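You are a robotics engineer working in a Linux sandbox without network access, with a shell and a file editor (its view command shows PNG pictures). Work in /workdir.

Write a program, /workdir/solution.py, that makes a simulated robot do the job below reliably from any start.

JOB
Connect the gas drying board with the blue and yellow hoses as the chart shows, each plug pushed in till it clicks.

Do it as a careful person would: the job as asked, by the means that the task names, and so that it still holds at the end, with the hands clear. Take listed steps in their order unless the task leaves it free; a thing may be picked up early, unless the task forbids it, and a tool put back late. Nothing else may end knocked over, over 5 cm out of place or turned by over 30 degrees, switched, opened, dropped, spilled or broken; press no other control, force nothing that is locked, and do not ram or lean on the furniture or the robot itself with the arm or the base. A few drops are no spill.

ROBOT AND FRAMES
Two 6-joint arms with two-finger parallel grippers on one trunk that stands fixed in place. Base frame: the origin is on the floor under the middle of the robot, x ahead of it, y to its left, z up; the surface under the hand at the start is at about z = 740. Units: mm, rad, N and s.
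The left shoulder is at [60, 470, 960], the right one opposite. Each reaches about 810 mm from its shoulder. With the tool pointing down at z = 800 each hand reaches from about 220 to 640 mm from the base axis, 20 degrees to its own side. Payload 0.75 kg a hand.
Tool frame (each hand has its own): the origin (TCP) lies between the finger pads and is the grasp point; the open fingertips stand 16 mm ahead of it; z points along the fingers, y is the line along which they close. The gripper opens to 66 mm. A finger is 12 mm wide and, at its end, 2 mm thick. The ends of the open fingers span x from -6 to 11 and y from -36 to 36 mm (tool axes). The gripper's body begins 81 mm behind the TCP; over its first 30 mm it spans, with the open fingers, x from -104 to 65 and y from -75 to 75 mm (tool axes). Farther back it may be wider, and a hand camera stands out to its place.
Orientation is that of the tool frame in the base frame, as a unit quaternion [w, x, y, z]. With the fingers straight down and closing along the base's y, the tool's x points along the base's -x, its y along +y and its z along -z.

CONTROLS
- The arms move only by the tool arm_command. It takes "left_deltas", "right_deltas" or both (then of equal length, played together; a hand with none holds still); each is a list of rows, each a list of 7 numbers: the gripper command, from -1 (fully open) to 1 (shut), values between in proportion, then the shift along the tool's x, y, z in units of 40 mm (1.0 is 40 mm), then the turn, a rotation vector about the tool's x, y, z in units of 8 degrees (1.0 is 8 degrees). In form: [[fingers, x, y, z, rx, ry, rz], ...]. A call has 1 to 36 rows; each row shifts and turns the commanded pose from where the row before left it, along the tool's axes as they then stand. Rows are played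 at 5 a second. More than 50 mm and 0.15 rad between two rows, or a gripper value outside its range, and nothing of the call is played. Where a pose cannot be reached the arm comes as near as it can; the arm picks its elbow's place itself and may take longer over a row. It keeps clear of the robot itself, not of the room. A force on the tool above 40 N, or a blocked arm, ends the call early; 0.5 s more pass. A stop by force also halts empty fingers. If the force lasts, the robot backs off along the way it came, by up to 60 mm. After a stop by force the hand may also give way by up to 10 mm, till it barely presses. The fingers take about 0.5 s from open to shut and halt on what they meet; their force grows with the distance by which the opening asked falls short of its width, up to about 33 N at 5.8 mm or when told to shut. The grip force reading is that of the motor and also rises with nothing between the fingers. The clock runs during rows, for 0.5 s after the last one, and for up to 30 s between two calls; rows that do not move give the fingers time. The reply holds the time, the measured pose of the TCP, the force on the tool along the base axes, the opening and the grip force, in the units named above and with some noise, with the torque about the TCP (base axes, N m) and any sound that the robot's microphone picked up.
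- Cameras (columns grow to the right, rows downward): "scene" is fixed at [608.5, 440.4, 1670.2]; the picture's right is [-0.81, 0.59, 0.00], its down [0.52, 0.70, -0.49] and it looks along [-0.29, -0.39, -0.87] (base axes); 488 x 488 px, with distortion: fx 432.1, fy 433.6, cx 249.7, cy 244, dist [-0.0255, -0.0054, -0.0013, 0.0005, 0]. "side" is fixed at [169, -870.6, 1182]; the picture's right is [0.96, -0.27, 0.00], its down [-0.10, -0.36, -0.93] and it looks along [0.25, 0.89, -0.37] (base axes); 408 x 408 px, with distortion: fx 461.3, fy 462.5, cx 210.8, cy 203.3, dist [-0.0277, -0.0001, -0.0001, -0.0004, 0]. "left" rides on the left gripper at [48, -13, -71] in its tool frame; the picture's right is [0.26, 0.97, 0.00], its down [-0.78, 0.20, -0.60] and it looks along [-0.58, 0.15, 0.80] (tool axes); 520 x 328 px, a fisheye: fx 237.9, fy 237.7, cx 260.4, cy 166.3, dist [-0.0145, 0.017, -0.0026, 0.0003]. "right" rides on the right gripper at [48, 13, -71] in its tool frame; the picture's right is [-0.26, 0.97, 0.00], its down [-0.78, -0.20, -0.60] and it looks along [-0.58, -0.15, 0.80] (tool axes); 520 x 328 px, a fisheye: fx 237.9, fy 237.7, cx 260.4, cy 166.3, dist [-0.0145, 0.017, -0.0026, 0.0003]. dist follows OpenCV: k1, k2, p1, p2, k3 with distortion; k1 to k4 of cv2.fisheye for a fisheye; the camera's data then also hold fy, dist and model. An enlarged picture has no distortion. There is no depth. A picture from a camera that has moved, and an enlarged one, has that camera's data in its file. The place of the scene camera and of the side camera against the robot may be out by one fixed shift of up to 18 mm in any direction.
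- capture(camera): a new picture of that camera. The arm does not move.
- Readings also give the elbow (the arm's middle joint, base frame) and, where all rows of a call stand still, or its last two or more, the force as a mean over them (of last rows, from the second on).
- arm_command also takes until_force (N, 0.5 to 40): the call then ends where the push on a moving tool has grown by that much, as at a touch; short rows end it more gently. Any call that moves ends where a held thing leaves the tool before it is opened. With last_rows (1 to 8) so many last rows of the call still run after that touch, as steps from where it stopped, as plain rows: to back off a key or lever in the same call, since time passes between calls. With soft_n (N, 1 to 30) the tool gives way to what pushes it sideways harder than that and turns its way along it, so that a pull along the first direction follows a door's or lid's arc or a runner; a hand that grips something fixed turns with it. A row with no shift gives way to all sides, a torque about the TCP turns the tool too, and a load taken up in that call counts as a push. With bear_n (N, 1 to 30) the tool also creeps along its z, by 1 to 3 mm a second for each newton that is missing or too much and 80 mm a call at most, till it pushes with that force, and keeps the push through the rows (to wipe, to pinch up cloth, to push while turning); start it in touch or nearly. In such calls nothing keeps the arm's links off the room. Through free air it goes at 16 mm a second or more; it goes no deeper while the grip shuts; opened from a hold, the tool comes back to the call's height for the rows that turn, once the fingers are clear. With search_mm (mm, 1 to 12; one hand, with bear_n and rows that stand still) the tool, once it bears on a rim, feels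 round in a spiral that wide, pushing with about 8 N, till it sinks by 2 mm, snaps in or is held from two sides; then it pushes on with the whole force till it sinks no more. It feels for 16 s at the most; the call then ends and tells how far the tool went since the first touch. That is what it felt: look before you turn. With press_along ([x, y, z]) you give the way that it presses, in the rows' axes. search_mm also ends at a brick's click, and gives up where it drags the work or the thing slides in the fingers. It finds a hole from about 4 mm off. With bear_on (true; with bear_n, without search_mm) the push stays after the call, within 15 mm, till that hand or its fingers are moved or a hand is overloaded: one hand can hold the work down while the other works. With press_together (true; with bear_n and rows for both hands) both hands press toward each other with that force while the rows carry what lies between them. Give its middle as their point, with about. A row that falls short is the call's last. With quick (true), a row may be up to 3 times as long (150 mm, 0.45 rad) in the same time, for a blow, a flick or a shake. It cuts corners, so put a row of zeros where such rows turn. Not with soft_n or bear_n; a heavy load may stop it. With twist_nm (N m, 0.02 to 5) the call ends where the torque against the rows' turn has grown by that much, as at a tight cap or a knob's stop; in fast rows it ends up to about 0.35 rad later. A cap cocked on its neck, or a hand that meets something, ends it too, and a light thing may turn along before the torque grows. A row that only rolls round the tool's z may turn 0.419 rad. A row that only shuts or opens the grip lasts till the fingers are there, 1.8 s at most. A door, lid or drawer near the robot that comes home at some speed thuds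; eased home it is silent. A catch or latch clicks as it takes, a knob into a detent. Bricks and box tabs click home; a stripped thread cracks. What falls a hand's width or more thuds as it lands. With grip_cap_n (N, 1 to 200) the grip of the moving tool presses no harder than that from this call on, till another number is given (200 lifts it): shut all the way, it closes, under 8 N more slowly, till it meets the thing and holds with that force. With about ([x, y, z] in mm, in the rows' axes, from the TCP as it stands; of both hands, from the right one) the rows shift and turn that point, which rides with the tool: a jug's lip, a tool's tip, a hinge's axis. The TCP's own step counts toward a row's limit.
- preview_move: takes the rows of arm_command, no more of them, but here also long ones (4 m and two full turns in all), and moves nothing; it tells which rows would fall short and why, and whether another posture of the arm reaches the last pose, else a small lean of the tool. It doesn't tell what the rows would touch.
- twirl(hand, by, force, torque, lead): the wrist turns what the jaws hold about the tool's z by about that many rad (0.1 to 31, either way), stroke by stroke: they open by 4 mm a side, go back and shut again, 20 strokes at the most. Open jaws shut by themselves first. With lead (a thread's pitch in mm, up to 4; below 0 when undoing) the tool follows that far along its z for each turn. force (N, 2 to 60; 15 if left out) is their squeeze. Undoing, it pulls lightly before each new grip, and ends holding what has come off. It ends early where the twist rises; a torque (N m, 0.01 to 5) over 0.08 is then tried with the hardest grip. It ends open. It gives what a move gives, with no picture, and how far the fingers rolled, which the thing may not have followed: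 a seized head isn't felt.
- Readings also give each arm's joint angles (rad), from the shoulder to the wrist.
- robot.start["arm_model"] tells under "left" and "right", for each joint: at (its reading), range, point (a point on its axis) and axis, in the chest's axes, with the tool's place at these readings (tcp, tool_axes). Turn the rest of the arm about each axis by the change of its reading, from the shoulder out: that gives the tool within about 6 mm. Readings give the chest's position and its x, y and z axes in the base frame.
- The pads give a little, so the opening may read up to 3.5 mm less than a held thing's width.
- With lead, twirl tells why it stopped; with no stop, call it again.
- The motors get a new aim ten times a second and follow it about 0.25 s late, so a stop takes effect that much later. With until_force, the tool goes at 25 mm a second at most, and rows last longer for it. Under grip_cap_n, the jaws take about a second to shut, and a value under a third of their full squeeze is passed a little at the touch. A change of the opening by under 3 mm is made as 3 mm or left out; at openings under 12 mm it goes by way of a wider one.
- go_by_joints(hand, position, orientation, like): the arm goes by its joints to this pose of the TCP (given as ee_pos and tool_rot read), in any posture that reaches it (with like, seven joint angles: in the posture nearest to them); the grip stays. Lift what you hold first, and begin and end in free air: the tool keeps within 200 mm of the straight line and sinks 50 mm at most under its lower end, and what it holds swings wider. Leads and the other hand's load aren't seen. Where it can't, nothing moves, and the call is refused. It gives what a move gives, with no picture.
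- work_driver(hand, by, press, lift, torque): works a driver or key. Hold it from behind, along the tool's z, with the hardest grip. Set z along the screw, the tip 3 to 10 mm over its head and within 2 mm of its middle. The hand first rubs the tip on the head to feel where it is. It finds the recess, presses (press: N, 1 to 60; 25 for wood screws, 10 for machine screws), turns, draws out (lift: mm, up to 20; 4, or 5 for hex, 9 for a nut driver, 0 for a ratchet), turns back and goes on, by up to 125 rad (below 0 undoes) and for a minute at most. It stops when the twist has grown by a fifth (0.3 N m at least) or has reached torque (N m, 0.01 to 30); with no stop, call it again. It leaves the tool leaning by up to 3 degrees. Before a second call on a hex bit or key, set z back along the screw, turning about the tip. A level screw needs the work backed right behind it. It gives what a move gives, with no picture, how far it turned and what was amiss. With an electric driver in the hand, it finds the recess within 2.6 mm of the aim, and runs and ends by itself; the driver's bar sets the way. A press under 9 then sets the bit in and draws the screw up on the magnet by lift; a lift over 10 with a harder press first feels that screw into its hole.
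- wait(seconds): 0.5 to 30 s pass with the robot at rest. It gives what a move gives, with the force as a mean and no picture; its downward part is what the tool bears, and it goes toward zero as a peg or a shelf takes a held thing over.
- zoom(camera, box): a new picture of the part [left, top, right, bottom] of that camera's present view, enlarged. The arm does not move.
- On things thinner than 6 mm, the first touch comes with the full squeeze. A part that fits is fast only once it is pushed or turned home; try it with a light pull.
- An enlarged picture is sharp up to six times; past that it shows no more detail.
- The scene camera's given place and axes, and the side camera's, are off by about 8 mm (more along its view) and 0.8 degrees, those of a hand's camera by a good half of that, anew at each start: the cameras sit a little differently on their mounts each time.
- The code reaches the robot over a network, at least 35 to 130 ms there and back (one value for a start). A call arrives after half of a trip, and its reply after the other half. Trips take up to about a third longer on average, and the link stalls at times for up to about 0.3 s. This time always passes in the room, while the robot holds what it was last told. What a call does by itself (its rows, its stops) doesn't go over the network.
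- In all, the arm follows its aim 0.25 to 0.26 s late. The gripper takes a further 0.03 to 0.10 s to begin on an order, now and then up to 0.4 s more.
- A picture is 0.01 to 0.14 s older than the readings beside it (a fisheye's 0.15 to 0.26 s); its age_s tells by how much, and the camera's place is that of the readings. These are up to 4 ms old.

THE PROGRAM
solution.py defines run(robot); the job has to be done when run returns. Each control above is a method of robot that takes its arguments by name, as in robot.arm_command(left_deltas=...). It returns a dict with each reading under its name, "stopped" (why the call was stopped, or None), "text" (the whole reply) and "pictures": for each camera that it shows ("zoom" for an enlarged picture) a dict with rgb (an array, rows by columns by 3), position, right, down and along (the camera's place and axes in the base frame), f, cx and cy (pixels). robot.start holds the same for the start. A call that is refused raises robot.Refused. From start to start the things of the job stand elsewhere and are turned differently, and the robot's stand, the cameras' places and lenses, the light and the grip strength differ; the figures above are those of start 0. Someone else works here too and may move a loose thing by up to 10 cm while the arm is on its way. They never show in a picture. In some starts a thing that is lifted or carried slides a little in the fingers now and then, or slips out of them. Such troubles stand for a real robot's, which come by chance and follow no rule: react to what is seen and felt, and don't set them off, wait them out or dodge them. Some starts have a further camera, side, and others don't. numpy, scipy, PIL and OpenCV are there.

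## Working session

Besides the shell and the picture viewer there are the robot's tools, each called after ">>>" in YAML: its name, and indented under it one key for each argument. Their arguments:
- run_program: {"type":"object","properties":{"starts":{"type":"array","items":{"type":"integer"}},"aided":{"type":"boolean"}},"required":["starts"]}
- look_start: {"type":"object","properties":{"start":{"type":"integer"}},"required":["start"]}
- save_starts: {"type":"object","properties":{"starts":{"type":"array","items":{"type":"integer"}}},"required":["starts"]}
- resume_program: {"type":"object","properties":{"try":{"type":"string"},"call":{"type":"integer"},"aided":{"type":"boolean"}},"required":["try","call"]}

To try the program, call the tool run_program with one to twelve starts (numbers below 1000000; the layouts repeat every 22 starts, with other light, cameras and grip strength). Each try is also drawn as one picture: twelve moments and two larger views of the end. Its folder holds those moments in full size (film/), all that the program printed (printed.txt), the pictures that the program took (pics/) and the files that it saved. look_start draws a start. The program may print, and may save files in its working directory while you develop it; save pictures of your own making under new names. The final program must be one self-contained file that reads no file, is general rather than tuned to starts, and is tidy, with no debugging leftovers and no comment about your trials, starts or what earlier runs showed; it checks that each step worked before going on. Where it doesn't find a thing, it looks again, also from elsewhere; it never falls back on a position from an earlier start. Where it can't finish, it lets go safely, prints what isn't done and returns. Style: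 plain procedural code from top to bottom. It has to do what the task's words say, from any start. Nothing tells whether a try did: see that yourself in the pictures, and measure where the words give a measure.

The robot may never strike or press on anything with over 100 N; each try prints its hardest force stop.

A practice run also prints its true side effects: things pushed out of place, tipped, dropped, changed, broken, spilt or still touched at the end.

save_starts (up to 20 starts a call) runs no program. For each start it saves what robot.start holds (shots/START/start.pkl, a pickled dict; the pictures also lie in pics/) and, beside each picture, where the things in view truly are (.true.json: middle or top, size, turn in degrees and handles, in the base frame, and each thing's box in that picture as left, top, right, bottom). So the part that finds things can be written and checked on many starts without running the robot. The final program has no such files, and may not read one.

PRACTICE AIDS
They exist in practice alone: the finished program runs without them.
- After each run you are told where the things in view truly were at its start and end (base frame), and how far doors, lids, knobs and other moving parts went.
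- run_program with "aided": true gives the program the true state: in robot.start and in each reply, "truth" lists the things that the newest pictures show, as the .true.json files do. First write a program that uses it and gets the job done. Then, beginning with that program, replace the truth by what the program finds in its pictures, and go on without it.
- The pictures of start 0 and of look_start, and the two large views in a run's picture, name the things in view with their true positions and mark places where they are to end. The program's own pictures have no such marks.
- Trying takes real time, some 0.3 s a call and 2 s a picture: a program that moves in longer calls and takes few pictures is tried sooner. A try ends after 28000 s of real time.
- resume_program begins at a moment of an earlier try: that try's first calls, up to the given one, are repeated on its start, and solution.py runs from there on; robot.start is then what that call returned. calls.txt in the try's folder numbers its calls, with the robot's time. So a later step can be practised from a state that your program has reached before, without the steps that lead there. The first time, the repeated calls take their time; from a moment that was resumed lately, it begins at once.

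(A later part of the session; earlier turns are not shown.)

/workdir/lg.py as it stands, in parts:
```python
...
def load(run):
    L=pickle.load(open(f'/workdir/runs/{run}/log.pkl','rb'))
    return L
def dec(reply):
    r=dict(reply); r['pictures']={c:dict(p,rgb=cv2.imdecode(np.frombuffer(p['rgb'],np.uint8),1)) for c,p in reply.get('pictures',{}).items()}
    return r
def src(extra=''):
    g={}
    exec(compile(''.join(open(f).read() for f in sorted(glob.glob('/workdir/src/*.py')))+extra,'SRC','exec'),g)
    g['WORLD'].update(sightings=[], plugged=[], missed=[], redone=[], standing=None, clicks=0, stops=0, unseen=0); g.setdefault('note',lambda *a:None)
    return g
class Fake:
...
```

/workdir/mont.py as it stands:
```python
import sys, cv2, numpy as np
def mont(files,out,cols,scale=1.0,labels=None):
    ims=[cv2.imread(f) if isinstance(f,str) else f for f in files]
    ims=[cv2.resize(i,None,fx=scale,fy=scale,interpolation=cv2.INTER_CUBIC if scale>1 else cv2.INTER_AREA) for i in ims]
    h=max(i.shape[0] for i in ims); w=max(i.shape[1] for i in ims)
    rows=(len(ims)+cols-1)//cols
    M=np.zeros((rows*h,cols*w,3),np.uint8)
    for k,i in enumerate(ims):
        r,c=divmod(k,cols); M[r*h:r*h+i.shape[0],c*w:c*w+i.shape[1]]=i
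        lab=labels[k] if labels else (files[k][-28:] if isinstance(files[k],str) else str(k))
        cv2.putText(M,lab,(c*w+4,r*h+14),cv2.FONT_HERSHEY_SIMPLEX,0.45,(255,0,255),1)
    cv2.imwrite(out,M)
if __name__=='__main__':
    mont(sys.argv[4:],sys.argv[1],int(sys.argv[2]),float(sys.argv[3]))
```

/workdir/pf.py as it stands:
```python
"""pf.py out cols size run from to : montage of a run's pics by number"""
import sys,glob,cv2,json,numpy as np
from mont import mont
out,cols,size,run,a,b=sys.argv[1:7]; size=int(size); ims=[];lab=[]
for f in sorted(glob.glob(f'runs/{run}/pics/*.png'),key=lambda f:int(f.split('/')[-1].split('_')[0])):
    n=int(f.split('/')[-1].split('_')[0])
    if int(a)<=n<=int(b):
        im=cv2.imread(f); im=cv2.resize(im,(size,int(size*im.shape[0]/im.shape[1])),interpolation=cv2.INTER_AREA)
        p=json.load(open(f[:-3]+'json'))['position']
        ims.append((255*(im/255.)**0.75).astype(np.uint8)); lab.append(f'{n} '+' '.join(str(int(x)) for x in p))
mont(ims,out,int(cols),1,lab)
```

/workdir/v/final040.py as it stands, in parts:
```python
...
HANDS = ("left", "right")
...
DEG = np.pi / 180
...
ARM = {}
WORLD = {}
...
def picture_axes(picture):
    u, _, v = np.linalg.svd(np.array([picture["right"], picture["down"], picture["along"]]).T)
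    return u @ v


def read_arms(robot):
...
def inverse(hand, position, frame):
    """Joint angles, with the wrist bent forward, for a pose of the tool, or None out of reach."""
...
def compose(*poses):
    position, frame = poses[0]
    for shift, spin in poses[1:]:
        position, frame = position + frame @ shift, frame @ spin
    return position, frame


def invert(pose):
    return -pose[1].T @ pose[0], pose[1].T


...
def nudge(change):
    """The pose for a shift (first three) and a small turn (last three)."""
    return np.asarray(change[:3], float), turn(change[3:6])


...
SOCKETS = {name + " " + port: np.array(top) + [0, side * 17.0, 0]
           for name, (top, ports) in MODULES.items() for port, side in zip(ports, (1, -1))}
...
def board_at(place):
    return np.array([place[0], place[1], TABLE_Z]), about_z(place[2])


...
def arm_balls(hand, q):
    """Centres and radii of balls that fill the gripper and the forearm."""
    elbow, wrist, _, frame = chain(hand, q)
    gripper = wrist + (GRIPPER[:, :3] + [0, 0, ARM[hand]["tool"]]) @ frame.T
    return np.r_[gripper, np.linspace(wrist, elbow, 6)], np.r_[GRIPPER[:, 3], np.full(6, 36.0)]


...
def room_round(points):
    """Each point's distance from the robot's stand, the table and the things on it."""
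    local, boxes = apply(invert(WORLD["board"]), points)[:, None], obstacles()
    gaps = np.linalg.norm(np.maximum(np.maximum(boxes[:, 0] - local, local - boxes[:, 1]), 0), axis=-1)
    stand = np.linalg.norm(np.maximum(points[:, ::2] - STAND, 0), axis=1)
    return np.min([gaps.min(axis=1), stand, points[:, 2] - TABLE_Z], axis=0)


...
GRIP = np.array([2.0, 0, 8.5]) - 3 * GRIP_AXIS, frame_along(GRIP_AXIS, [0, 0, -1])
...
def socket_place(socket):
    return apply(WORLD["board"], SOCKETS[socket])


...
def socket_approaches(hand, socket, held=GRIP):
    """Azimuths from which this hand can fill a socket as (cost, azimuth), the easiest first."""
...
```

View /workdir/v/a.png

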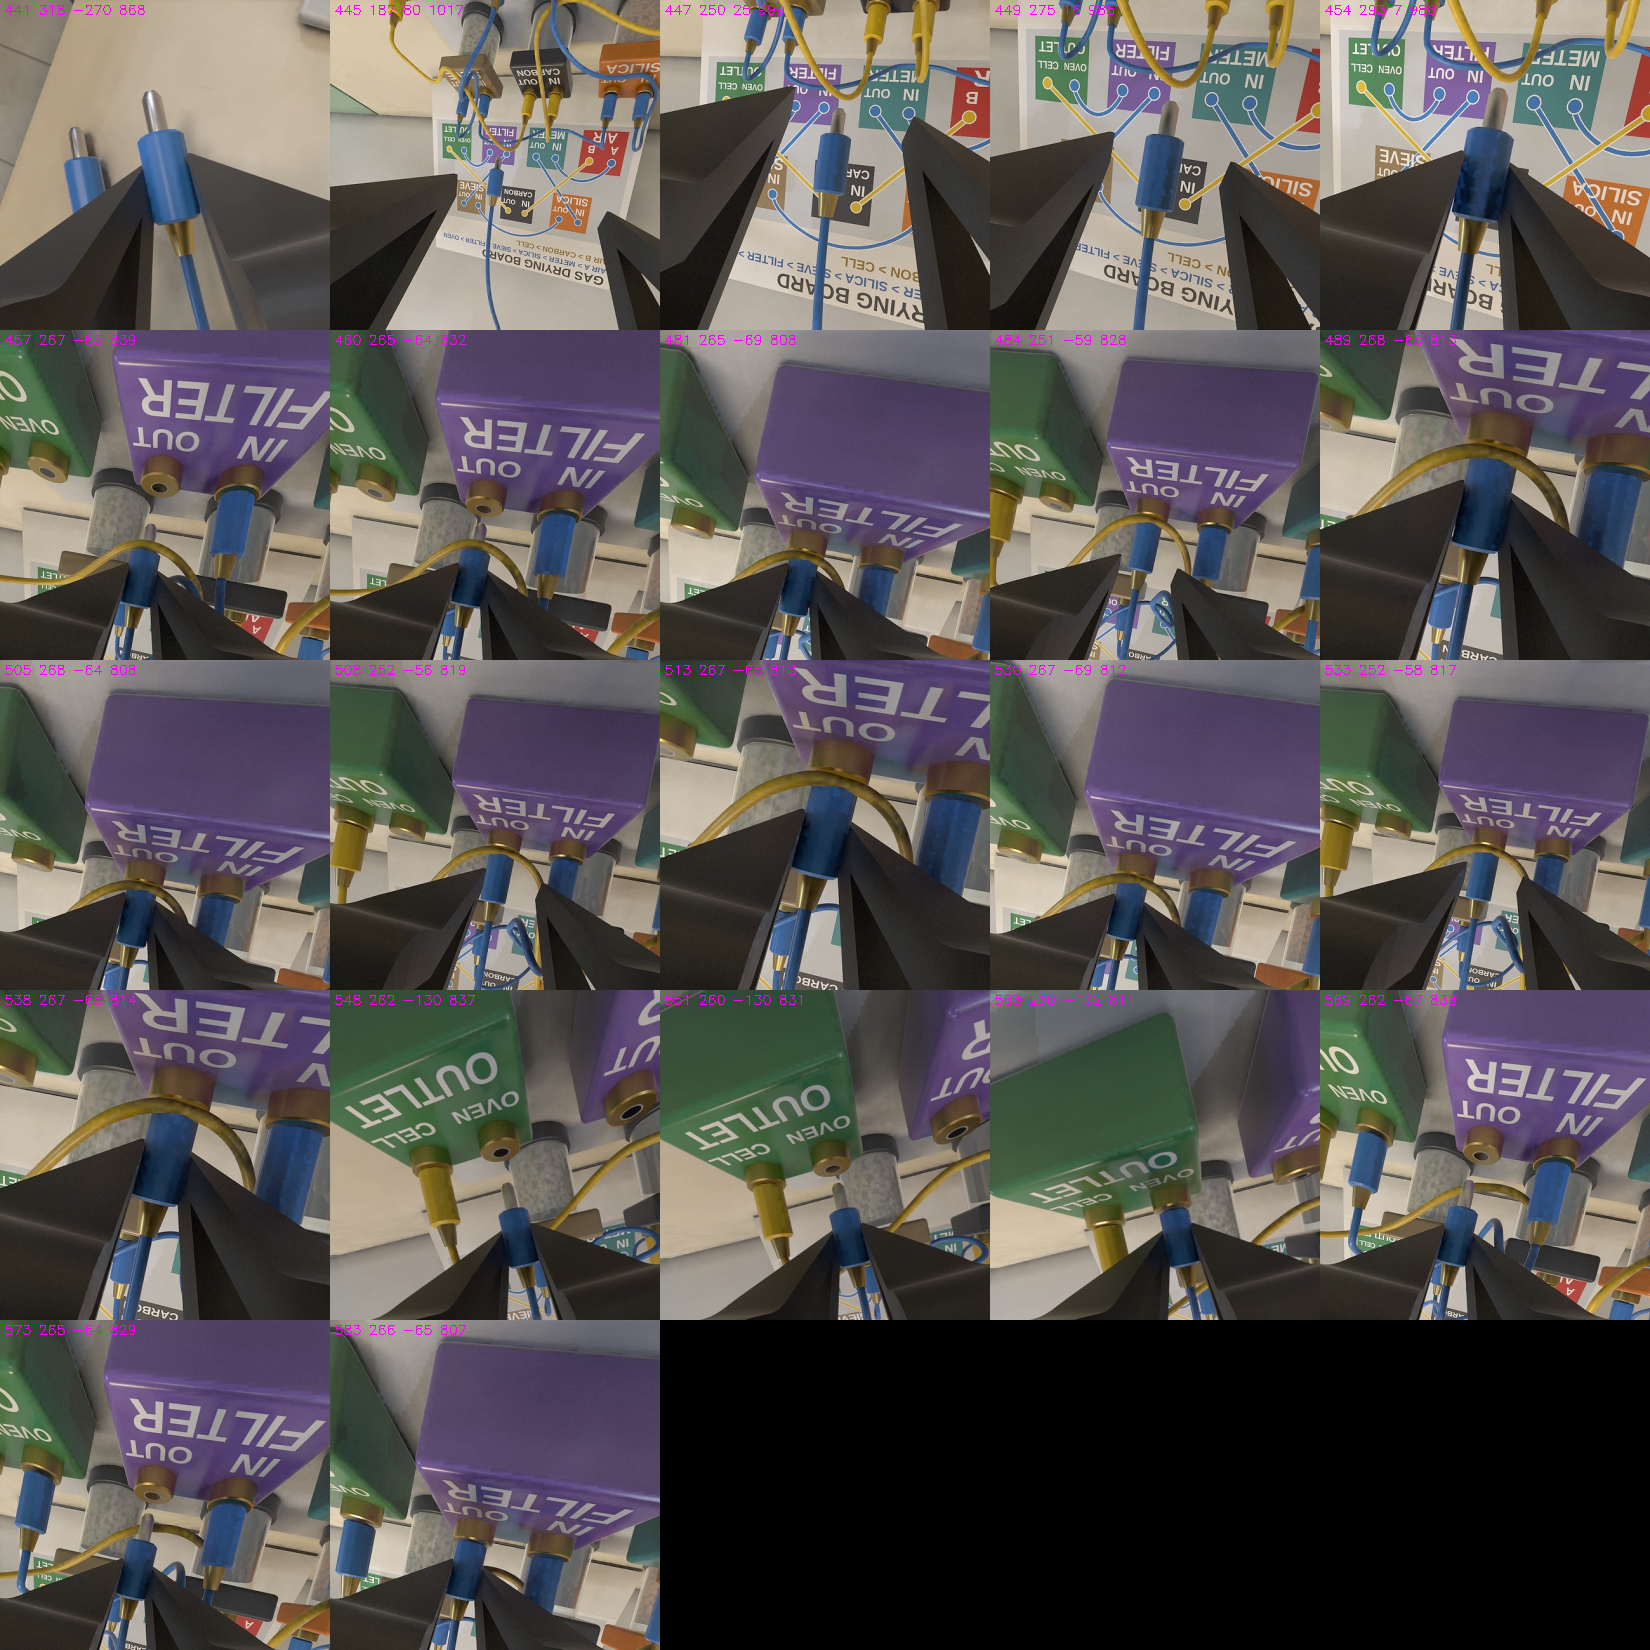

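```bash
cd /workdir; python pf.py v/a.png 5 330 040_start141 589 670;  python pf.py v/b.png 5 330 040_start141 693 790; awk '$1>=545 && $1<=740 {printf "%s:%s%s ", $1, substr($4,1,1), ($2-p>2.5? "("int($2-p)")":""); } {p=$2}' runs/040_start141/calls.txt
```

```text
545:a 546:z 547:a(8) 548:a(7) 549:a(3) 550:z 551:a(3) 552:z 553:a 554:z 555:a 556:a 557:a 558:z 559:a(5) 560:a 561:z 562:a 563:a 564:a 565:a 566:z 567:a 568:a 569:a 570:a 571:a 572:a 573:a 574:a 575:a 576:a 577:a 578:a 579:a 580:z 581:a 582:a 583:a(5) 584:a(7) 585:a 586:a 587:z 588:a(3) 589:a 590:z 591:a 592:a 593:a 594:a 595:a 596:a 597:a 598:g 599:a(5) 600:a(3) 601:c 602:a(3) 603:c 604:a(3) 605:c 606:a(2) 607:c 608:a(4) 609:c 610:a(2) 611:c 612:a(3) 613:c 614:a(4) 615:a(3) 616:c 617:a(3) 618:c 619:a(3) 620:c 621:a(4) 622:c 623:a(2) 624:c 625:a(3) 626:c 627:a(4) 628:a(3) 629:z 630:a 631:z 632:a 633:z 634:a(3) 635:a(2) 636:z 637:a(3) 638:z 639:a 640:z 641:a(3) 642:a(7) 643:a 644:z 645:a 646:a 647:a 648:a 649:z 650:a 651:a 652:a 653:a(3) 654:a 655:a(7) 656:a(3) 657:z 658:a(3) 659:z 660:a 661:z 662:a 663:a 664:a 665:a 666:a(4) 667:a 668:a(3) 669:z 670:a(4) 671:z 672:a 673:z 674:a 675:z 676:a 677:a 678:a 679:z 680:a(6) 681:a 682:z 683:a 684:a 685:a 686:a 687:z 688:a 689:a 690:a 691:a 692:a 693:a 694:a 695:a 696:a 697:a 698:a(3) 699:a 700:a 701:z 702:a 703:a 704:a 705:a 706:a(7) 707:a 708:a(3) 709:a 710:a 711:a(3) 712:a 713:a 714:g 715:a 716:a 717:g 718:a(5) 719:a(3) 720:c 721:a 722:c 723:a(2) 724:c 725:a(3) 726:c 727:a(2) 728:c 729:a(3) 730:c 731:a(2) 732:c 733:a(3) 734:c 735:a(4) 736:a(3) 737:c 738:a(3) 739:c 740:a(2) 
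```

View /workdir/v/a.png

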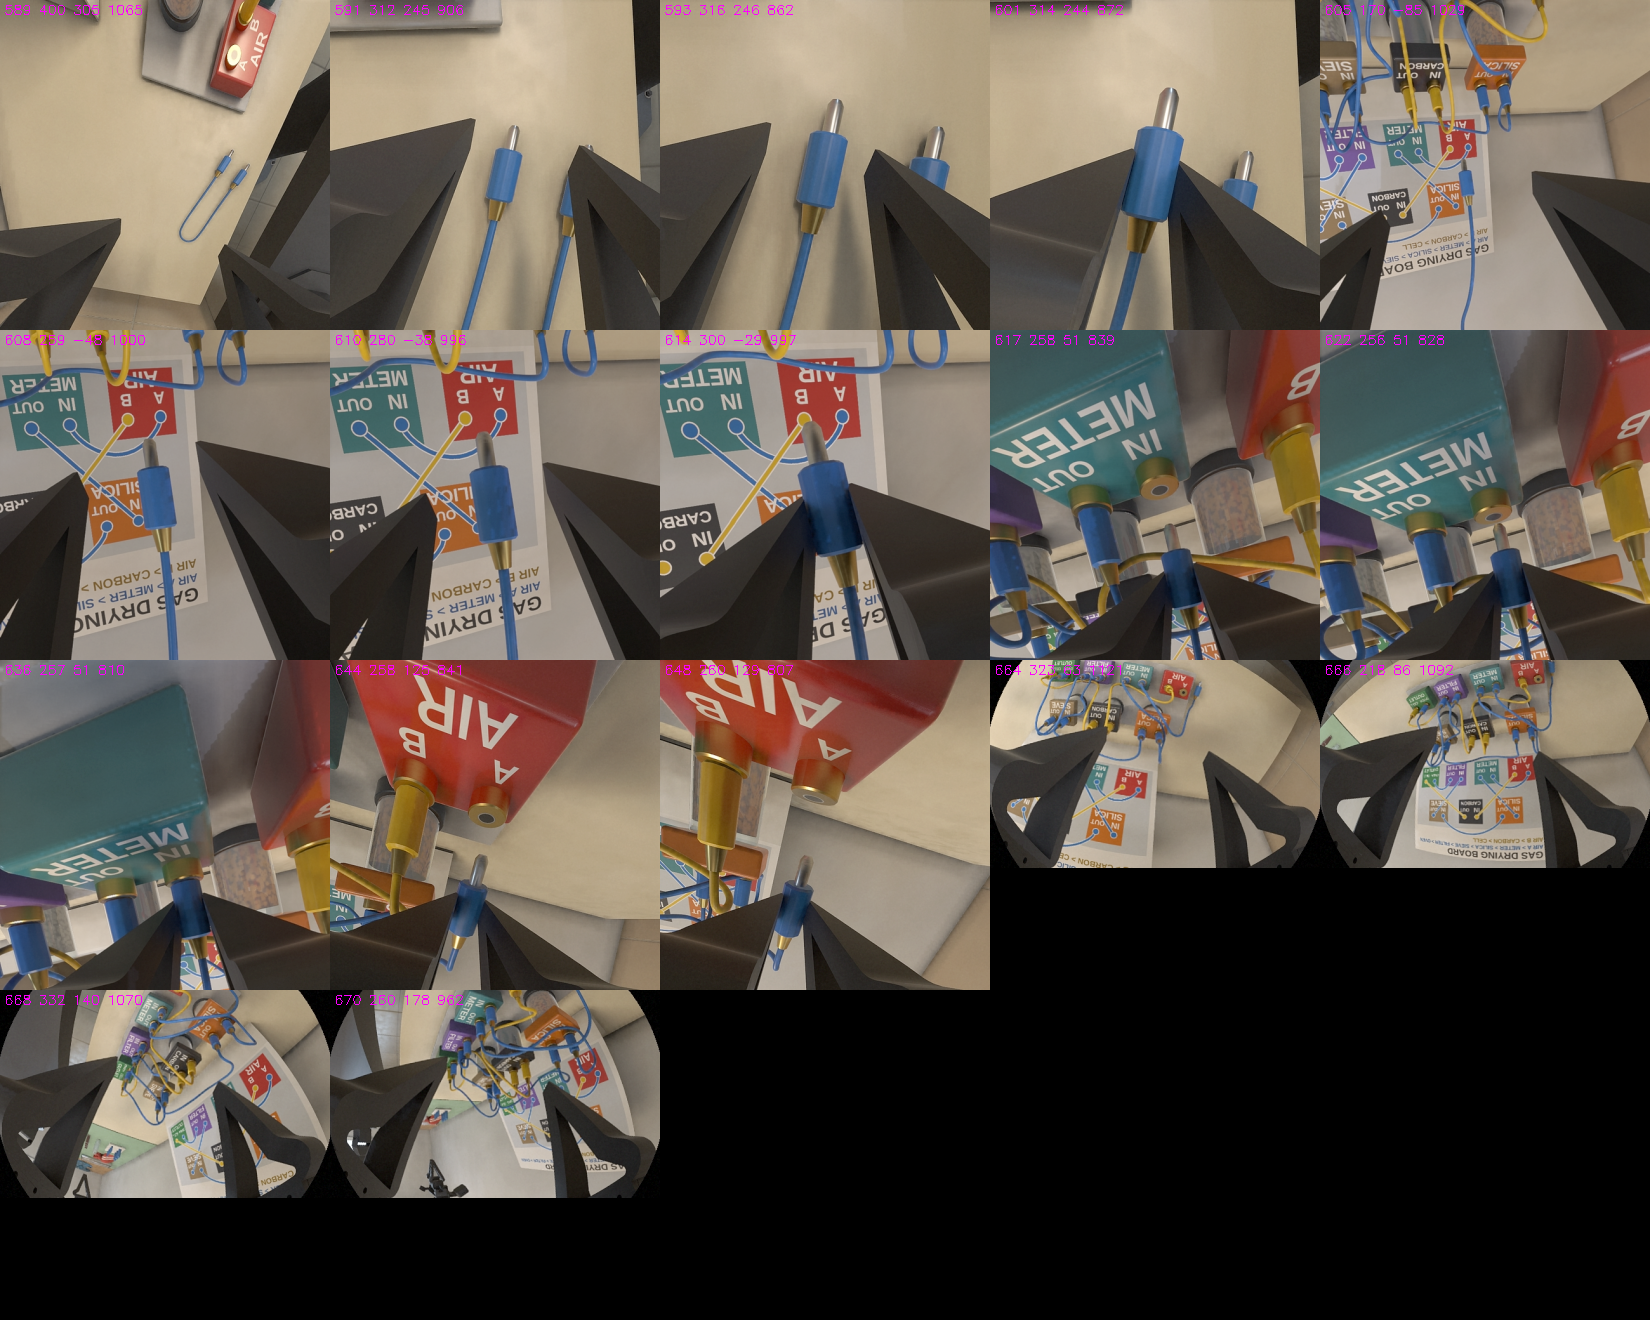

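```bash
cd /workdir; grep "AIR A" -A12 runs/041_start141/notes.txt | tail -32 | cut -c1-110 | head -24; python - <<'EOF'
import cv2,json,glob,numpy as np
from mont import mont
fs=[f'runs/040_start141/pics/{n}_zoom.png' for n in (601,644,648)]
g=sorted(glob.glob('runs/041_start141/pics/*zoom.png'),key=lambda f:int(f.split('/')[-1].split('_')[0]))
g=[f for f in g if abs(json.load(open(f[:-3]+'json'))['position'][1]-128)<12 and json.load(open(f[:-3]+'json'))['position'][2]<850][-3:]
for f in fs+g: print(f,json.load(open(f[:-3]+'json')))
mont([(255*(cv2.imread(f)/255.)**.7).astype(np.uint8) for f in fs+g],'v/a.png',3,1,[f[5:8]+f[-13:] for f in fs+g])
EOF
```

```text
--
479 ----- ['AIR A'] ['left']
483 socket AIR A True
483 held left 0.84 0.84 [-1.83 -0.29 -0.9 ] [-0.   -0.02 -0.  ]
483 tip [-0.65  0.61 13.44]
485 steer 0.08 [ 0.05 -0.06  7.75]
486 socket AIR A True
486 held left 0.84 0.84 [-1.81 -0.29 -0.88] [-0.   -0.02 -0.  ]
486 tip [ 0.11 -0.07  8.41]
488 steer 0.58 [-0.12 -0.57  2.58]
489 sunk [ 0.78 -0.22 -4.33] [-3.46  2.55 10.48]
490 bear 8 [-2.21  2.53  9.53] [ 0.81 -0.21 -4.43] 0
491 bear 13 [-0.78  4.09  9.71] [ 0.53 -0.23 -6.32] 0
492 bear 18 [-1.28 -1.08 19.92] [ 1.09 -0.05 -8.58] 0
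493 wiggle 18 [-0.03  5.66 20.54] [ 0.89  0.25 -9.79] 0
494 bear 22 [ 0.37  0.3  20.96] [  0.83   0.3  -12.41] 1
496 HEIGHT AIR A 0.48 0.64
499 ----- [] []
514 seen SILICA OUT [1.   1.   0.94 1.   1.   0.  ]
514 seen SIEVE IN [1.   0.78 0.   1.   1.   0.97]
514 seen OUTLET CELL [0.   0.92 0.97 1.   0.95 0.98]
514 seen CARBON OUT [0.99 0.89 0.96 0.98 0.96 0.99]
514 seen CARBON IN [1.   0.98 0.95 0.99 0.92 0.99]
514 seen AIR B [0.99 0.96 0.92 0.96 0.96 0.99]
runs/040_start141/pics/601_zoom.png {'position': [314.3, 244.8, 872.6], 'right': [-0.9816, 0.0993, 0.1632], 'down': [0.1069, 0.9935, 0.0387], 'along': [-0.1584, 0.0555, -0.9859], 'f': 473.1, 'cx': 243.9, 'cy': 329.7, 'age_s': 0.222}
runs/040_start141/pics/644_zoom.png {'position': [258.6, 125.6, 841.8], 'right': [-0.1656, 0.9684, -0.1863], 'down': [-0.0753, 0.176, 0.9815], 'along': [0.9833, 0.1766, 0.0439], 'f': 297.4, 'cx': 211.0, 'cy': 426.2, 'age_s': 0.205}
runs/040_start141/pics/648_zoom.png {'position': [260.9, 129.8, 807.1], 'right': [-0.0533, 0.9719, -0.2293], 'down': [-0.4473, 0.182, 0.8757], 'along': [0.8928, 0.1492, 0.4251], 'f': 296.1, 'cx': 203.6, 'cy': 427.1, 'age_s': 0.204}
runs/041_start141/pics/534_zoom.png {'position': [257.4, 124.5, 838.7], 'right': [-0.1706, 0.9681, -0.1831], 'down': [-0.0754, 0.1725, 0.9821], 'along': [0.9825, 0.1814, 0.0437], 'f': 297.4, 'cx': 211.0, 'cy': 426.8, 'age_s': 0.225}
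runs/041_start141/pics/537_zoom.png {'position': [257.9, 124.5, 832.1], 'right': [-0.1625, 0.9682, -0.1905], 'down': [-0.0831, 0.179, 0.9803], 'along': [0.9832, 0.1752, 0.0514], 'f': 297.4, 'cx': 211.0, 'cy': 427.5, 'age_s': 0.222}
runs/041_start141/pics/547_zoom.png {'position': [258.3, 125.9, 812.0], 'right': [-0.1492, 0.9703, -0.1904], 'down': [-0.0742, 0.1811, 0.9807], 'along': [0.986, 0.1605, 0.0449], 'f': 297.4, 'cx': 211.0, 'cy': 427.5, 'age_s': 0.214}
```

View /workdir/v/a.png

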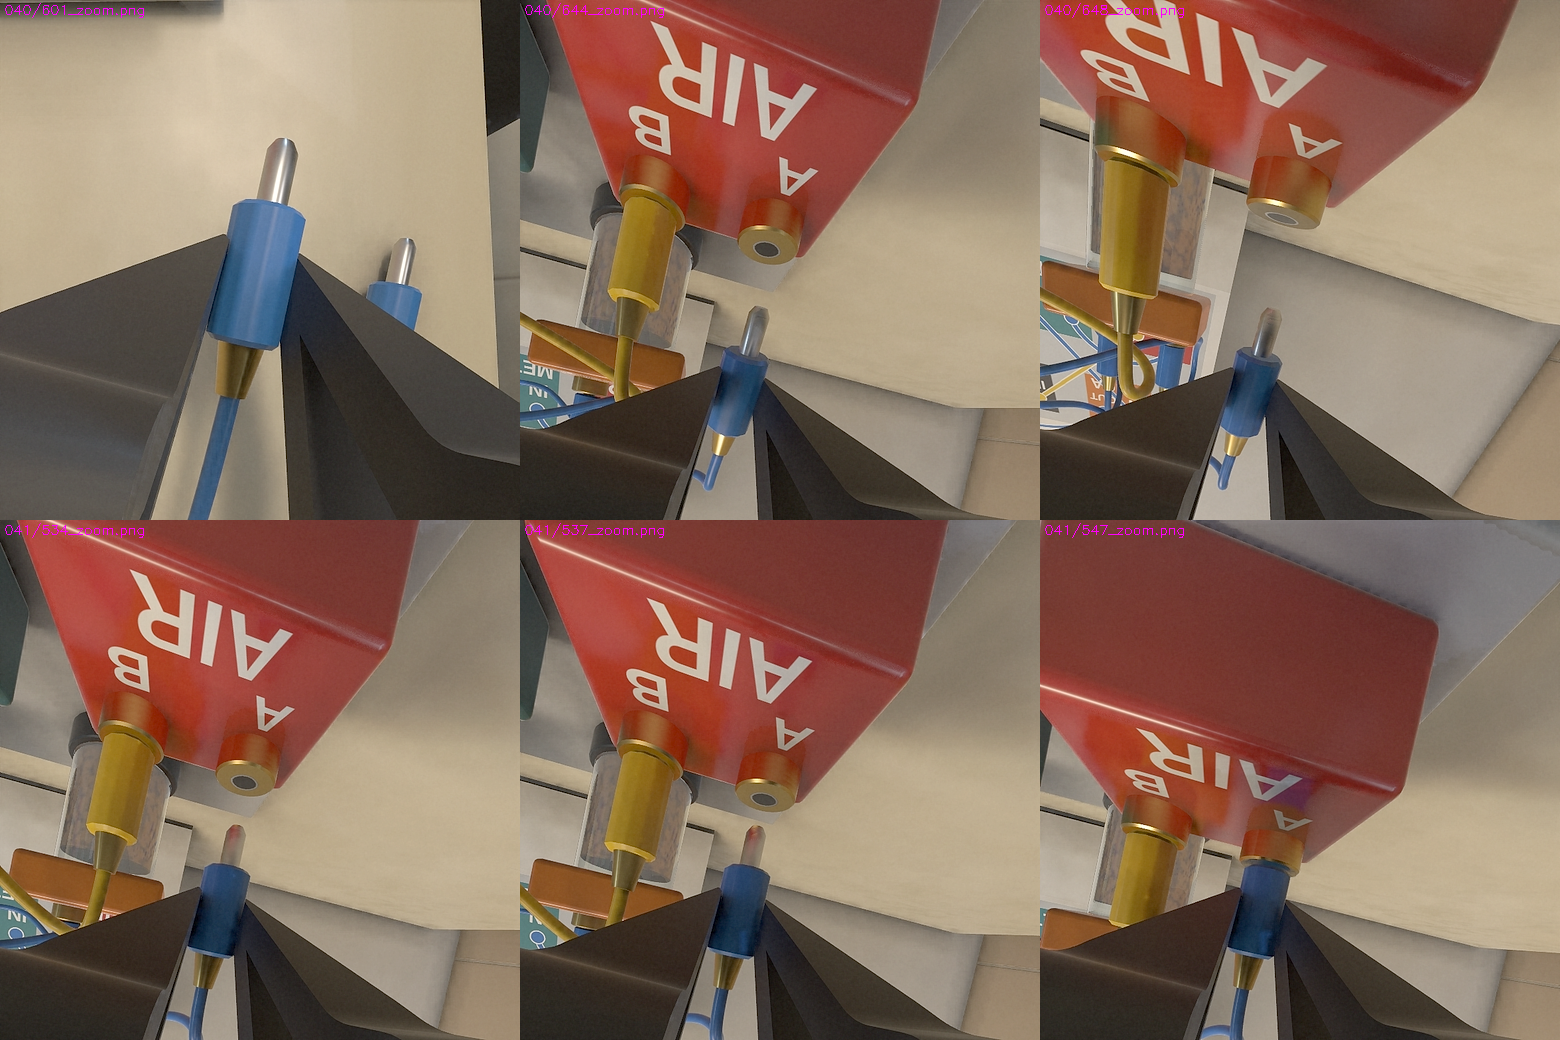

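```bash
cd /workdir; python - <<'EOF'
import cv2,numpy as np
from mont import mont
fs=[f'runs/040_start141/pics/{n}_zoom.png' for n in (693,695,697,818,820,822)]
mont([(255*(cv2.imread(f)/255.)**.7).astype(np.uint8) for f in fs],'v/a.png',3,1,[f[-13:] for f in fs])
EOF
```

```text
(no output)
```

View /workdir/v/a.png

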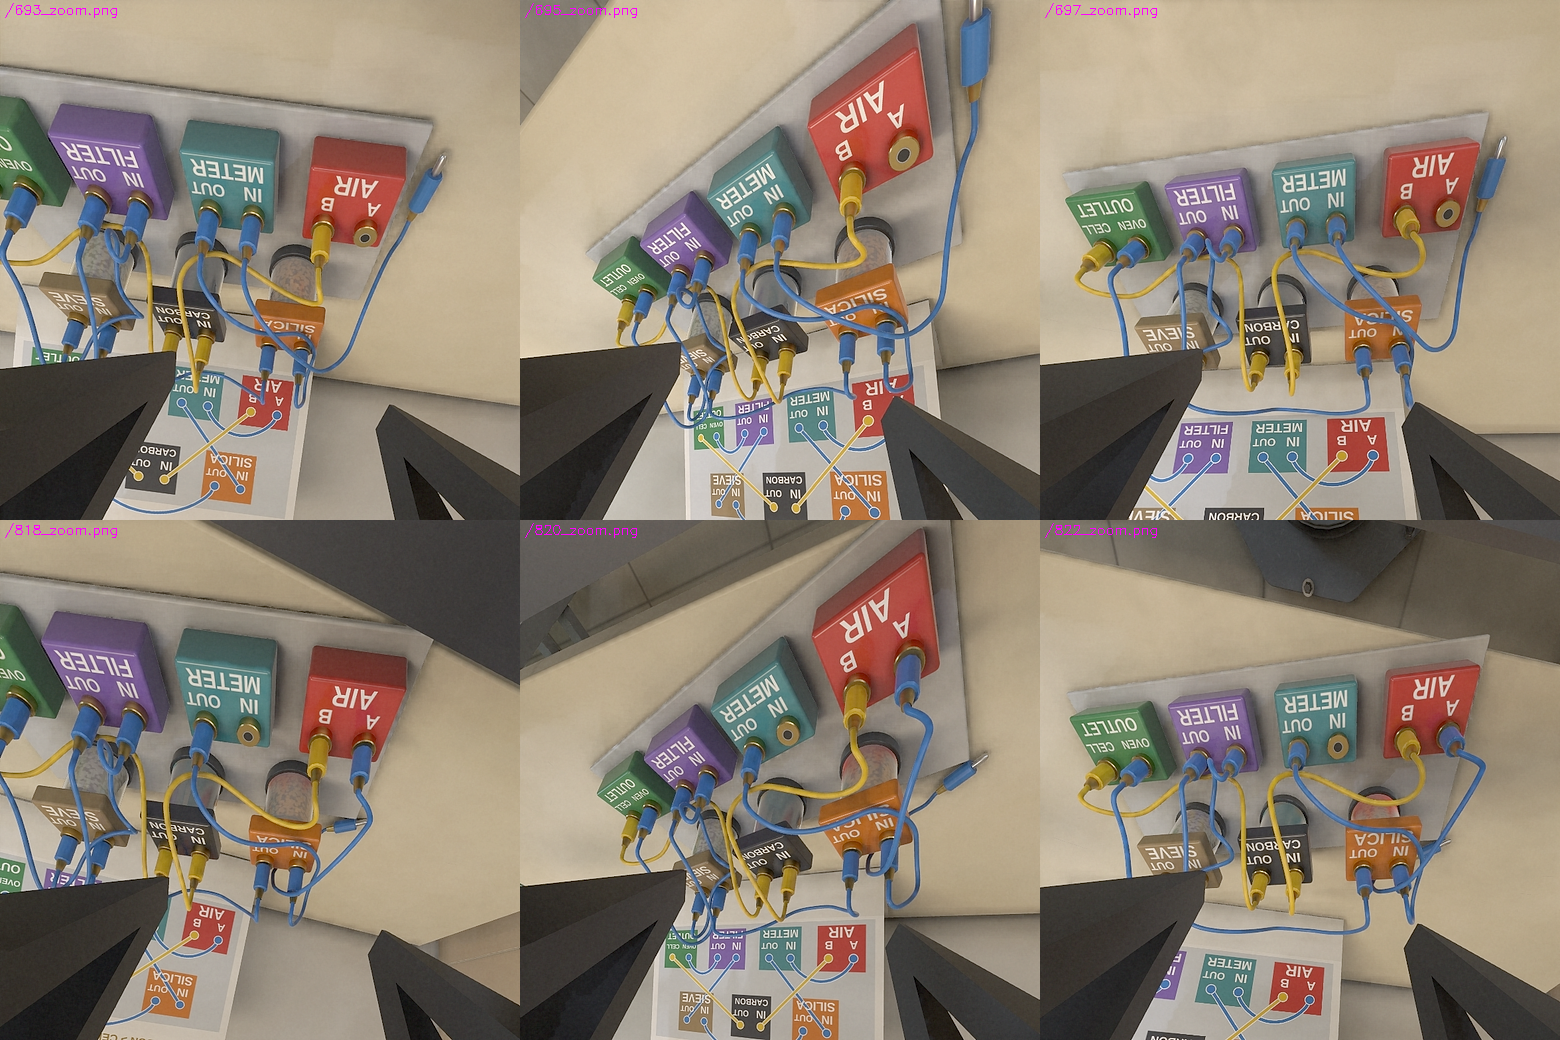

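View /workdir/v/b.png

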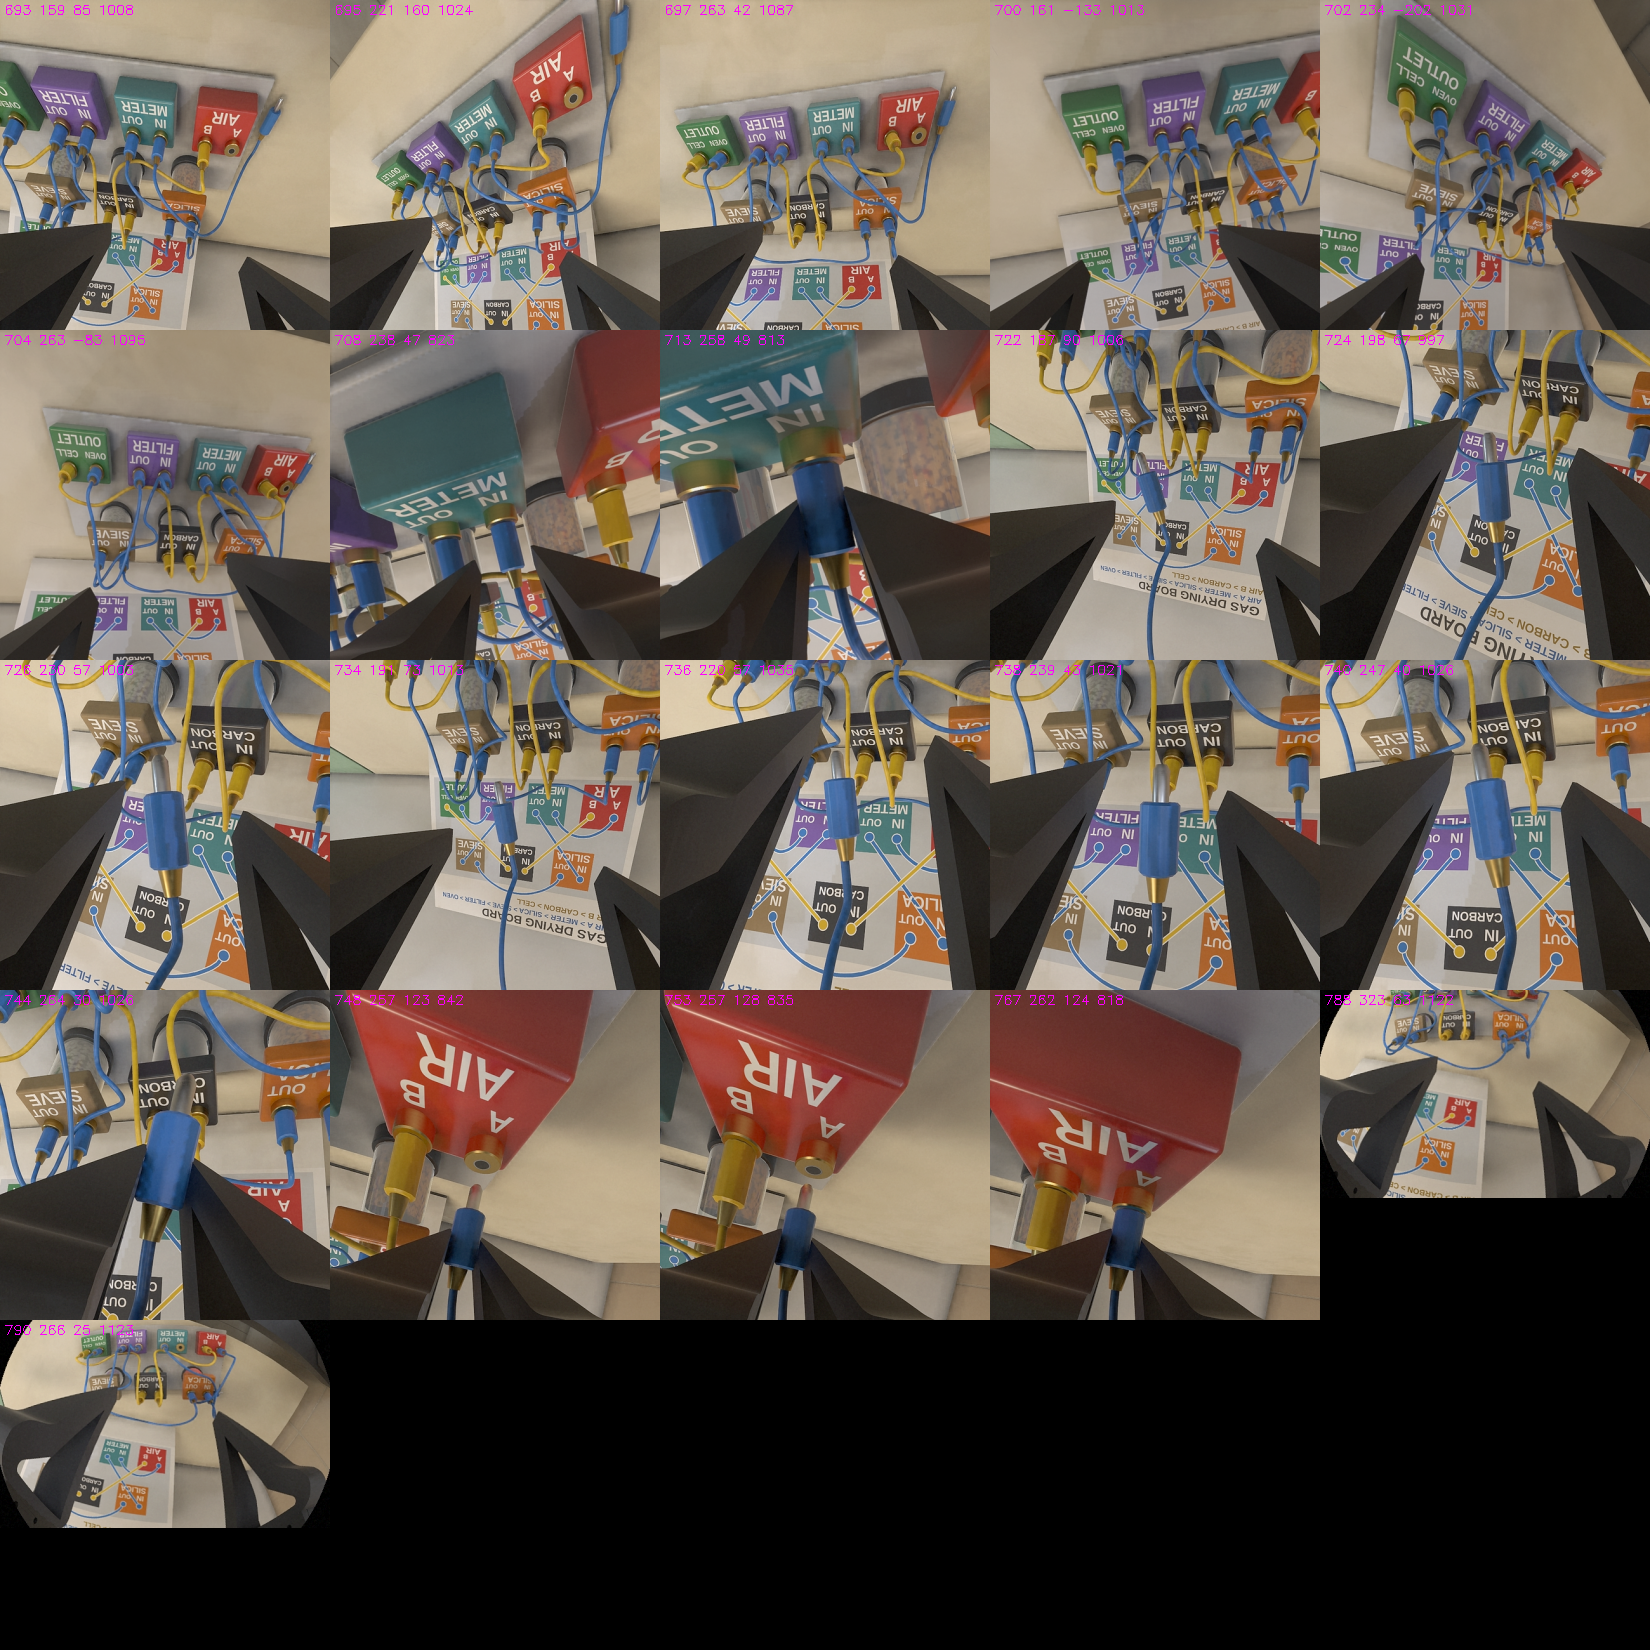

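```bash
cd /workdir; cat dbg0.py; python - <<'EOF'
import re,glob,numpy as np
out=[]
for f in sorted(glob.glob('runs/0[34][0-9]_*/notes.txt')):
    if f[5:8]<'034' or '037' in f: continue
    L=open(f).read().split('\n'); new=False
    for i,l in enumerate(L):
        if '-----' in l: new=True
        if ' socket ' in l and new and ' held ' in L[i+1]:
            v=[float(x) for x in ' '.join(re.findall(r'\[([^\]]*)\]',L[i+1])).split()]; out.append((round(v[4]/np.pi*180),f[5:17],l.split()[0],' '.join(l.split()[2:4]),v[:3])); new=False
print(len(out),np.percentile([o[0] for o in out],[0,1,5,50,95,99,100]))
for o in sorted(out)[:8]+sorted(out)[-8:]: print(o)
EOF
awk '$1==587||$1==598||$1==701||$1==704||$1==706||$1==714' runs/040_start141/calls.txt; ls runs/040_start141/film; for s in 143 146; do awk '$4=="go_by_joints"' runs/040_start$s/calls.txt | xargs; done
```

```text
def note(*a):
    print(getattr(WORLD.get('rec'), 'n', ''), *[np.round(x, 2) if isinstance(x, (float, np.ndarray, np.floating)) else x for x in a], file=_NOTES)
import io as _io
_NOTES = _io.StringIO()
np.set_printoptions(suppress=True, linewidth=200)

def in_grip(hand):
    """The held plug's shift and turn from where it is best held."""
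    shift, spin = compose(invert(GRIP), ARM[hand]["held"])
    return shift, rotvec_of(spin)


748 [-23.    -9.53  -4.    -1.     0.65   1.    19.  ]
(-23, '039_start133', '275', 'SILICA IN', [-3.37, 0.16, 1.06])
(-18, '039_start100', '473', 'OUTLET OVEN', [-4.79, -0.56, 1.36])
(-16, '039_start100', '464', 'OUTLET OVEN', [-6.1, -0.3, 1.34])
(-15, '039_start100', '438', 'OUTLET OVEN', [-3.97, -0.53, -0.07])
(-13, '038_start117', '305', 'CARBON IN', [-2.75, -0.04, 1.98])
(-10, '034_start73/', '184', 'CARBON IN', [-1.27, -0.57, 1.51])
(-10, '038_start117', '106', 'SIEVE IN', [0.39, 0.08, 0.86])
(-10, '038_start117', '140', 'SIEVE IN', [1.37, 0.49, 2.01])
(1, '039_start138', '473', 'OUTLET OVEN', [-3.11, -0.68, -0.45])
(2, '034_start73/', '227', 'AIR B', [0.63, -0.58, -1.14])
(2, '034_start85/', '397', 'AIR A', [2.36, -0.81, 1.78])
(2, '038_start117', '348', 'AIR B', [1.57, -0.8, -2.04])
(2, '038_start118', '238', 'AIR B', [1.05, -0.39, -0.53])
(2, '038_start120', '212', 'AIR B', [-2.06, -0.29, 0.83])
(3, '036_start105', '408', 'AIR A', [1.86, -1.4, 0.49])
(19, '038_start113', '276', 'CARBON IN', [-5.89, -0.88, 0.16])
587 1064.7 s zoom
598 1079.0 s go_by_joints
701 1268.7 s zoom
704 1274.2 s arm_command
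706 1282.9 s arm_command
714 1295.1 s go_by_joints
00_0s.png
01_50s.png
02_89s.png
03_150s.png
04_240s.png
05_337s.png
06_523s.png
07_694s.png
08_857s.png
09_1061s.png
10_1241s.png
11_1461s.png
1 0.8 s go_by_joints 2 1.6 s go_by_joints
1 0.8 s go_by_joints 2 1.6 s go_by_joints
```

```bash
cd /workdir; cat > t66.py <<'EOF'
import lg,pickle,numpy as np,json
np.set_printoptions(precision=1,suppress=True,linewidth=200)
G=lg.src(open('dbg0.py').read()); globals().update({k:v for k,v in G.items() if not k.startswith('__')})
L=lg.load('041_start141'); read_arms(lg.Fake(lg.dec(L[0][2])))
lay=pickle.load(open('v/layouts.pkl','rb')); print(type(lay),lay[9])
def setb(k):
    p=np.array(lay[k],float); WORLD['place']=np.r_[p[0],p[1],p[2]*(DEG if abs(np.array([lay[j][2] for j in range(22)])).max()>2 else 1)]; WORLD['board']=board_at(WORLD['place'])
if __name__=='__main__':
    setb(9); print(socket_place('AIR A'))
    for n in (644,648):
        p=json.load(open(f'runs/040_start141/pics/{n}_zoom.json'))
        tool=compose((np.array(p['position']),picture_axes(p)),invert(ARM['left']['mount'])); q=inverse('left',*tool)
        c,r=arm_balls('left',q); print(n,q,'tilt',np.arccos(-tool[1][2,2])/DEG); room=room_round(c)-r
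        for k in np.argsort(room)[:4]: print('  ',k,c[k],r[k],room[k].round(1))
    for lean in (0,-10,-15,-20,-25):
        held=compose(GRIP,nudge([-3,0,1,0,lean*DEG,0])); bad=[]
        for k in range(22):
            setb(k)
            for s in SOCKETS:
                if all(not socket_approaches(h,s,held) for h in HANDS): bad.append((k,s))
        print(lean,len(bad),bad[:10])
EOF
timeout 570 python t66.py
```

```text
<class 'dict'> (array([358.3, -15.1,   0. ]), array([[ 261.,  249.,  159.],
       [ 299.,  238.,   -8.],
       [ 260., -284.,   26.],
       [ 297., -268., -160.],
       [ 450.,  258., -170.],
       [ 489.,  268.,   19.],
       [ 463., -286.,   -1.],
       [ 503., -289.,  173.],
       [ 562.,  233., -161.],
       [ 599.,  248.,   28.]]))Traceback (most recent call last):
  File "/workdir/t66.py", line 9, in <module>
    setb(9); print(socket_place('AIR A'))
    ~~~~^^^
  File "/workdir/t66.py", line 7, in setb
    p=np.array(lay[k],float); WORLD['place']=np.r_[p[0],p[1],p[2]*(DEG if abs(np.array([lay[j][2] for j in range(22)])).max()>2 else 1)]; WORLD['board']=board_at(WORLD['place'])
ValueError: setting an array element with a sequence. The requested array has an inhomogeneous shape after 1 dimensions. The detected shape was (2,) + inhomogeneous part.
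```

```bash
cd /workdir; python - <<'EOF'
s=open('t66.py').read()
a=s.index("    p=np.array(lay[k],float)"); b=s.index("if __name__")
s=s[:a]+"    WORLD['place']=np.array(lay[k][0],float); WORLD['board']=board_at(WORLD['place'])\n"+s[b:]
s=s.replace("print(type(lay),lay[9])","")
s=s.replace("    setb(9);","    print([lay[k][0].round(2).tolist() for k in range(22)]); setb(9);")
open('t66.py','w').write(s)
EOF
timeout 570 python t66.py
```

```text
[[391.84, -28.36, -0.12], [470.03, 1.94, -0.12], [444.2, 37.85, -0.07], [466.31, -26.48, 0.02], [395.12, -10.96, 0.03], [472.85, 19.0, 0.06], [438.45, 11.07, -0.01], [371.66, 118.03, -0.06], [408.83, 96.38, -0.12], [358.3, -15.13, 0.04], [372.42, 4.81, 0.05], [438.28, 16.34, 0.03], [440.55, -35.41, -0.04], [423.22, 125.02, 0.1], [479.97, -20.45, -0.05], [458.55, -23.9, 0.11], [392.29, -29.52, 0.04], [453.54, 70.86, -0.3], [364.71, -14.43, 0.13], [457.4, 87.53, 0.14], [420.87, 26.23, 0.2], [442.24, 140.16, 0.07]]
[351.7 136.7 789.3]
644 [ 1.2  0.5  2.1 -1.4  0.9  2.4] tilt 56.54978683380787
   13 [177.8 132.1 953.8] 36.0 36.0
   12 [206.8 133.3 934.6] 38.0 46.3
   0 [321.  138.3 859.1] 20.0 53.4
   1 [301.4 121.4 871.9] 26.0 65.6
648 [ 1.3  0.7  2.1 -1.7  1.3  2.7] tilt 79.49830151168426
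   13 [143.  139.  878.8] 36.0 -23.0
   14 [137.7 160.  934.7] 36.0 -0.4
   12 [177.3 139.3 872.5] 38.0 9.3
   0 [312.  140.8 847.5] 20.0 46.2
0 0 []
-10 0 []
-15 0 []
-20 0 []
-25 1 [(9, 'METER OUT')]
```

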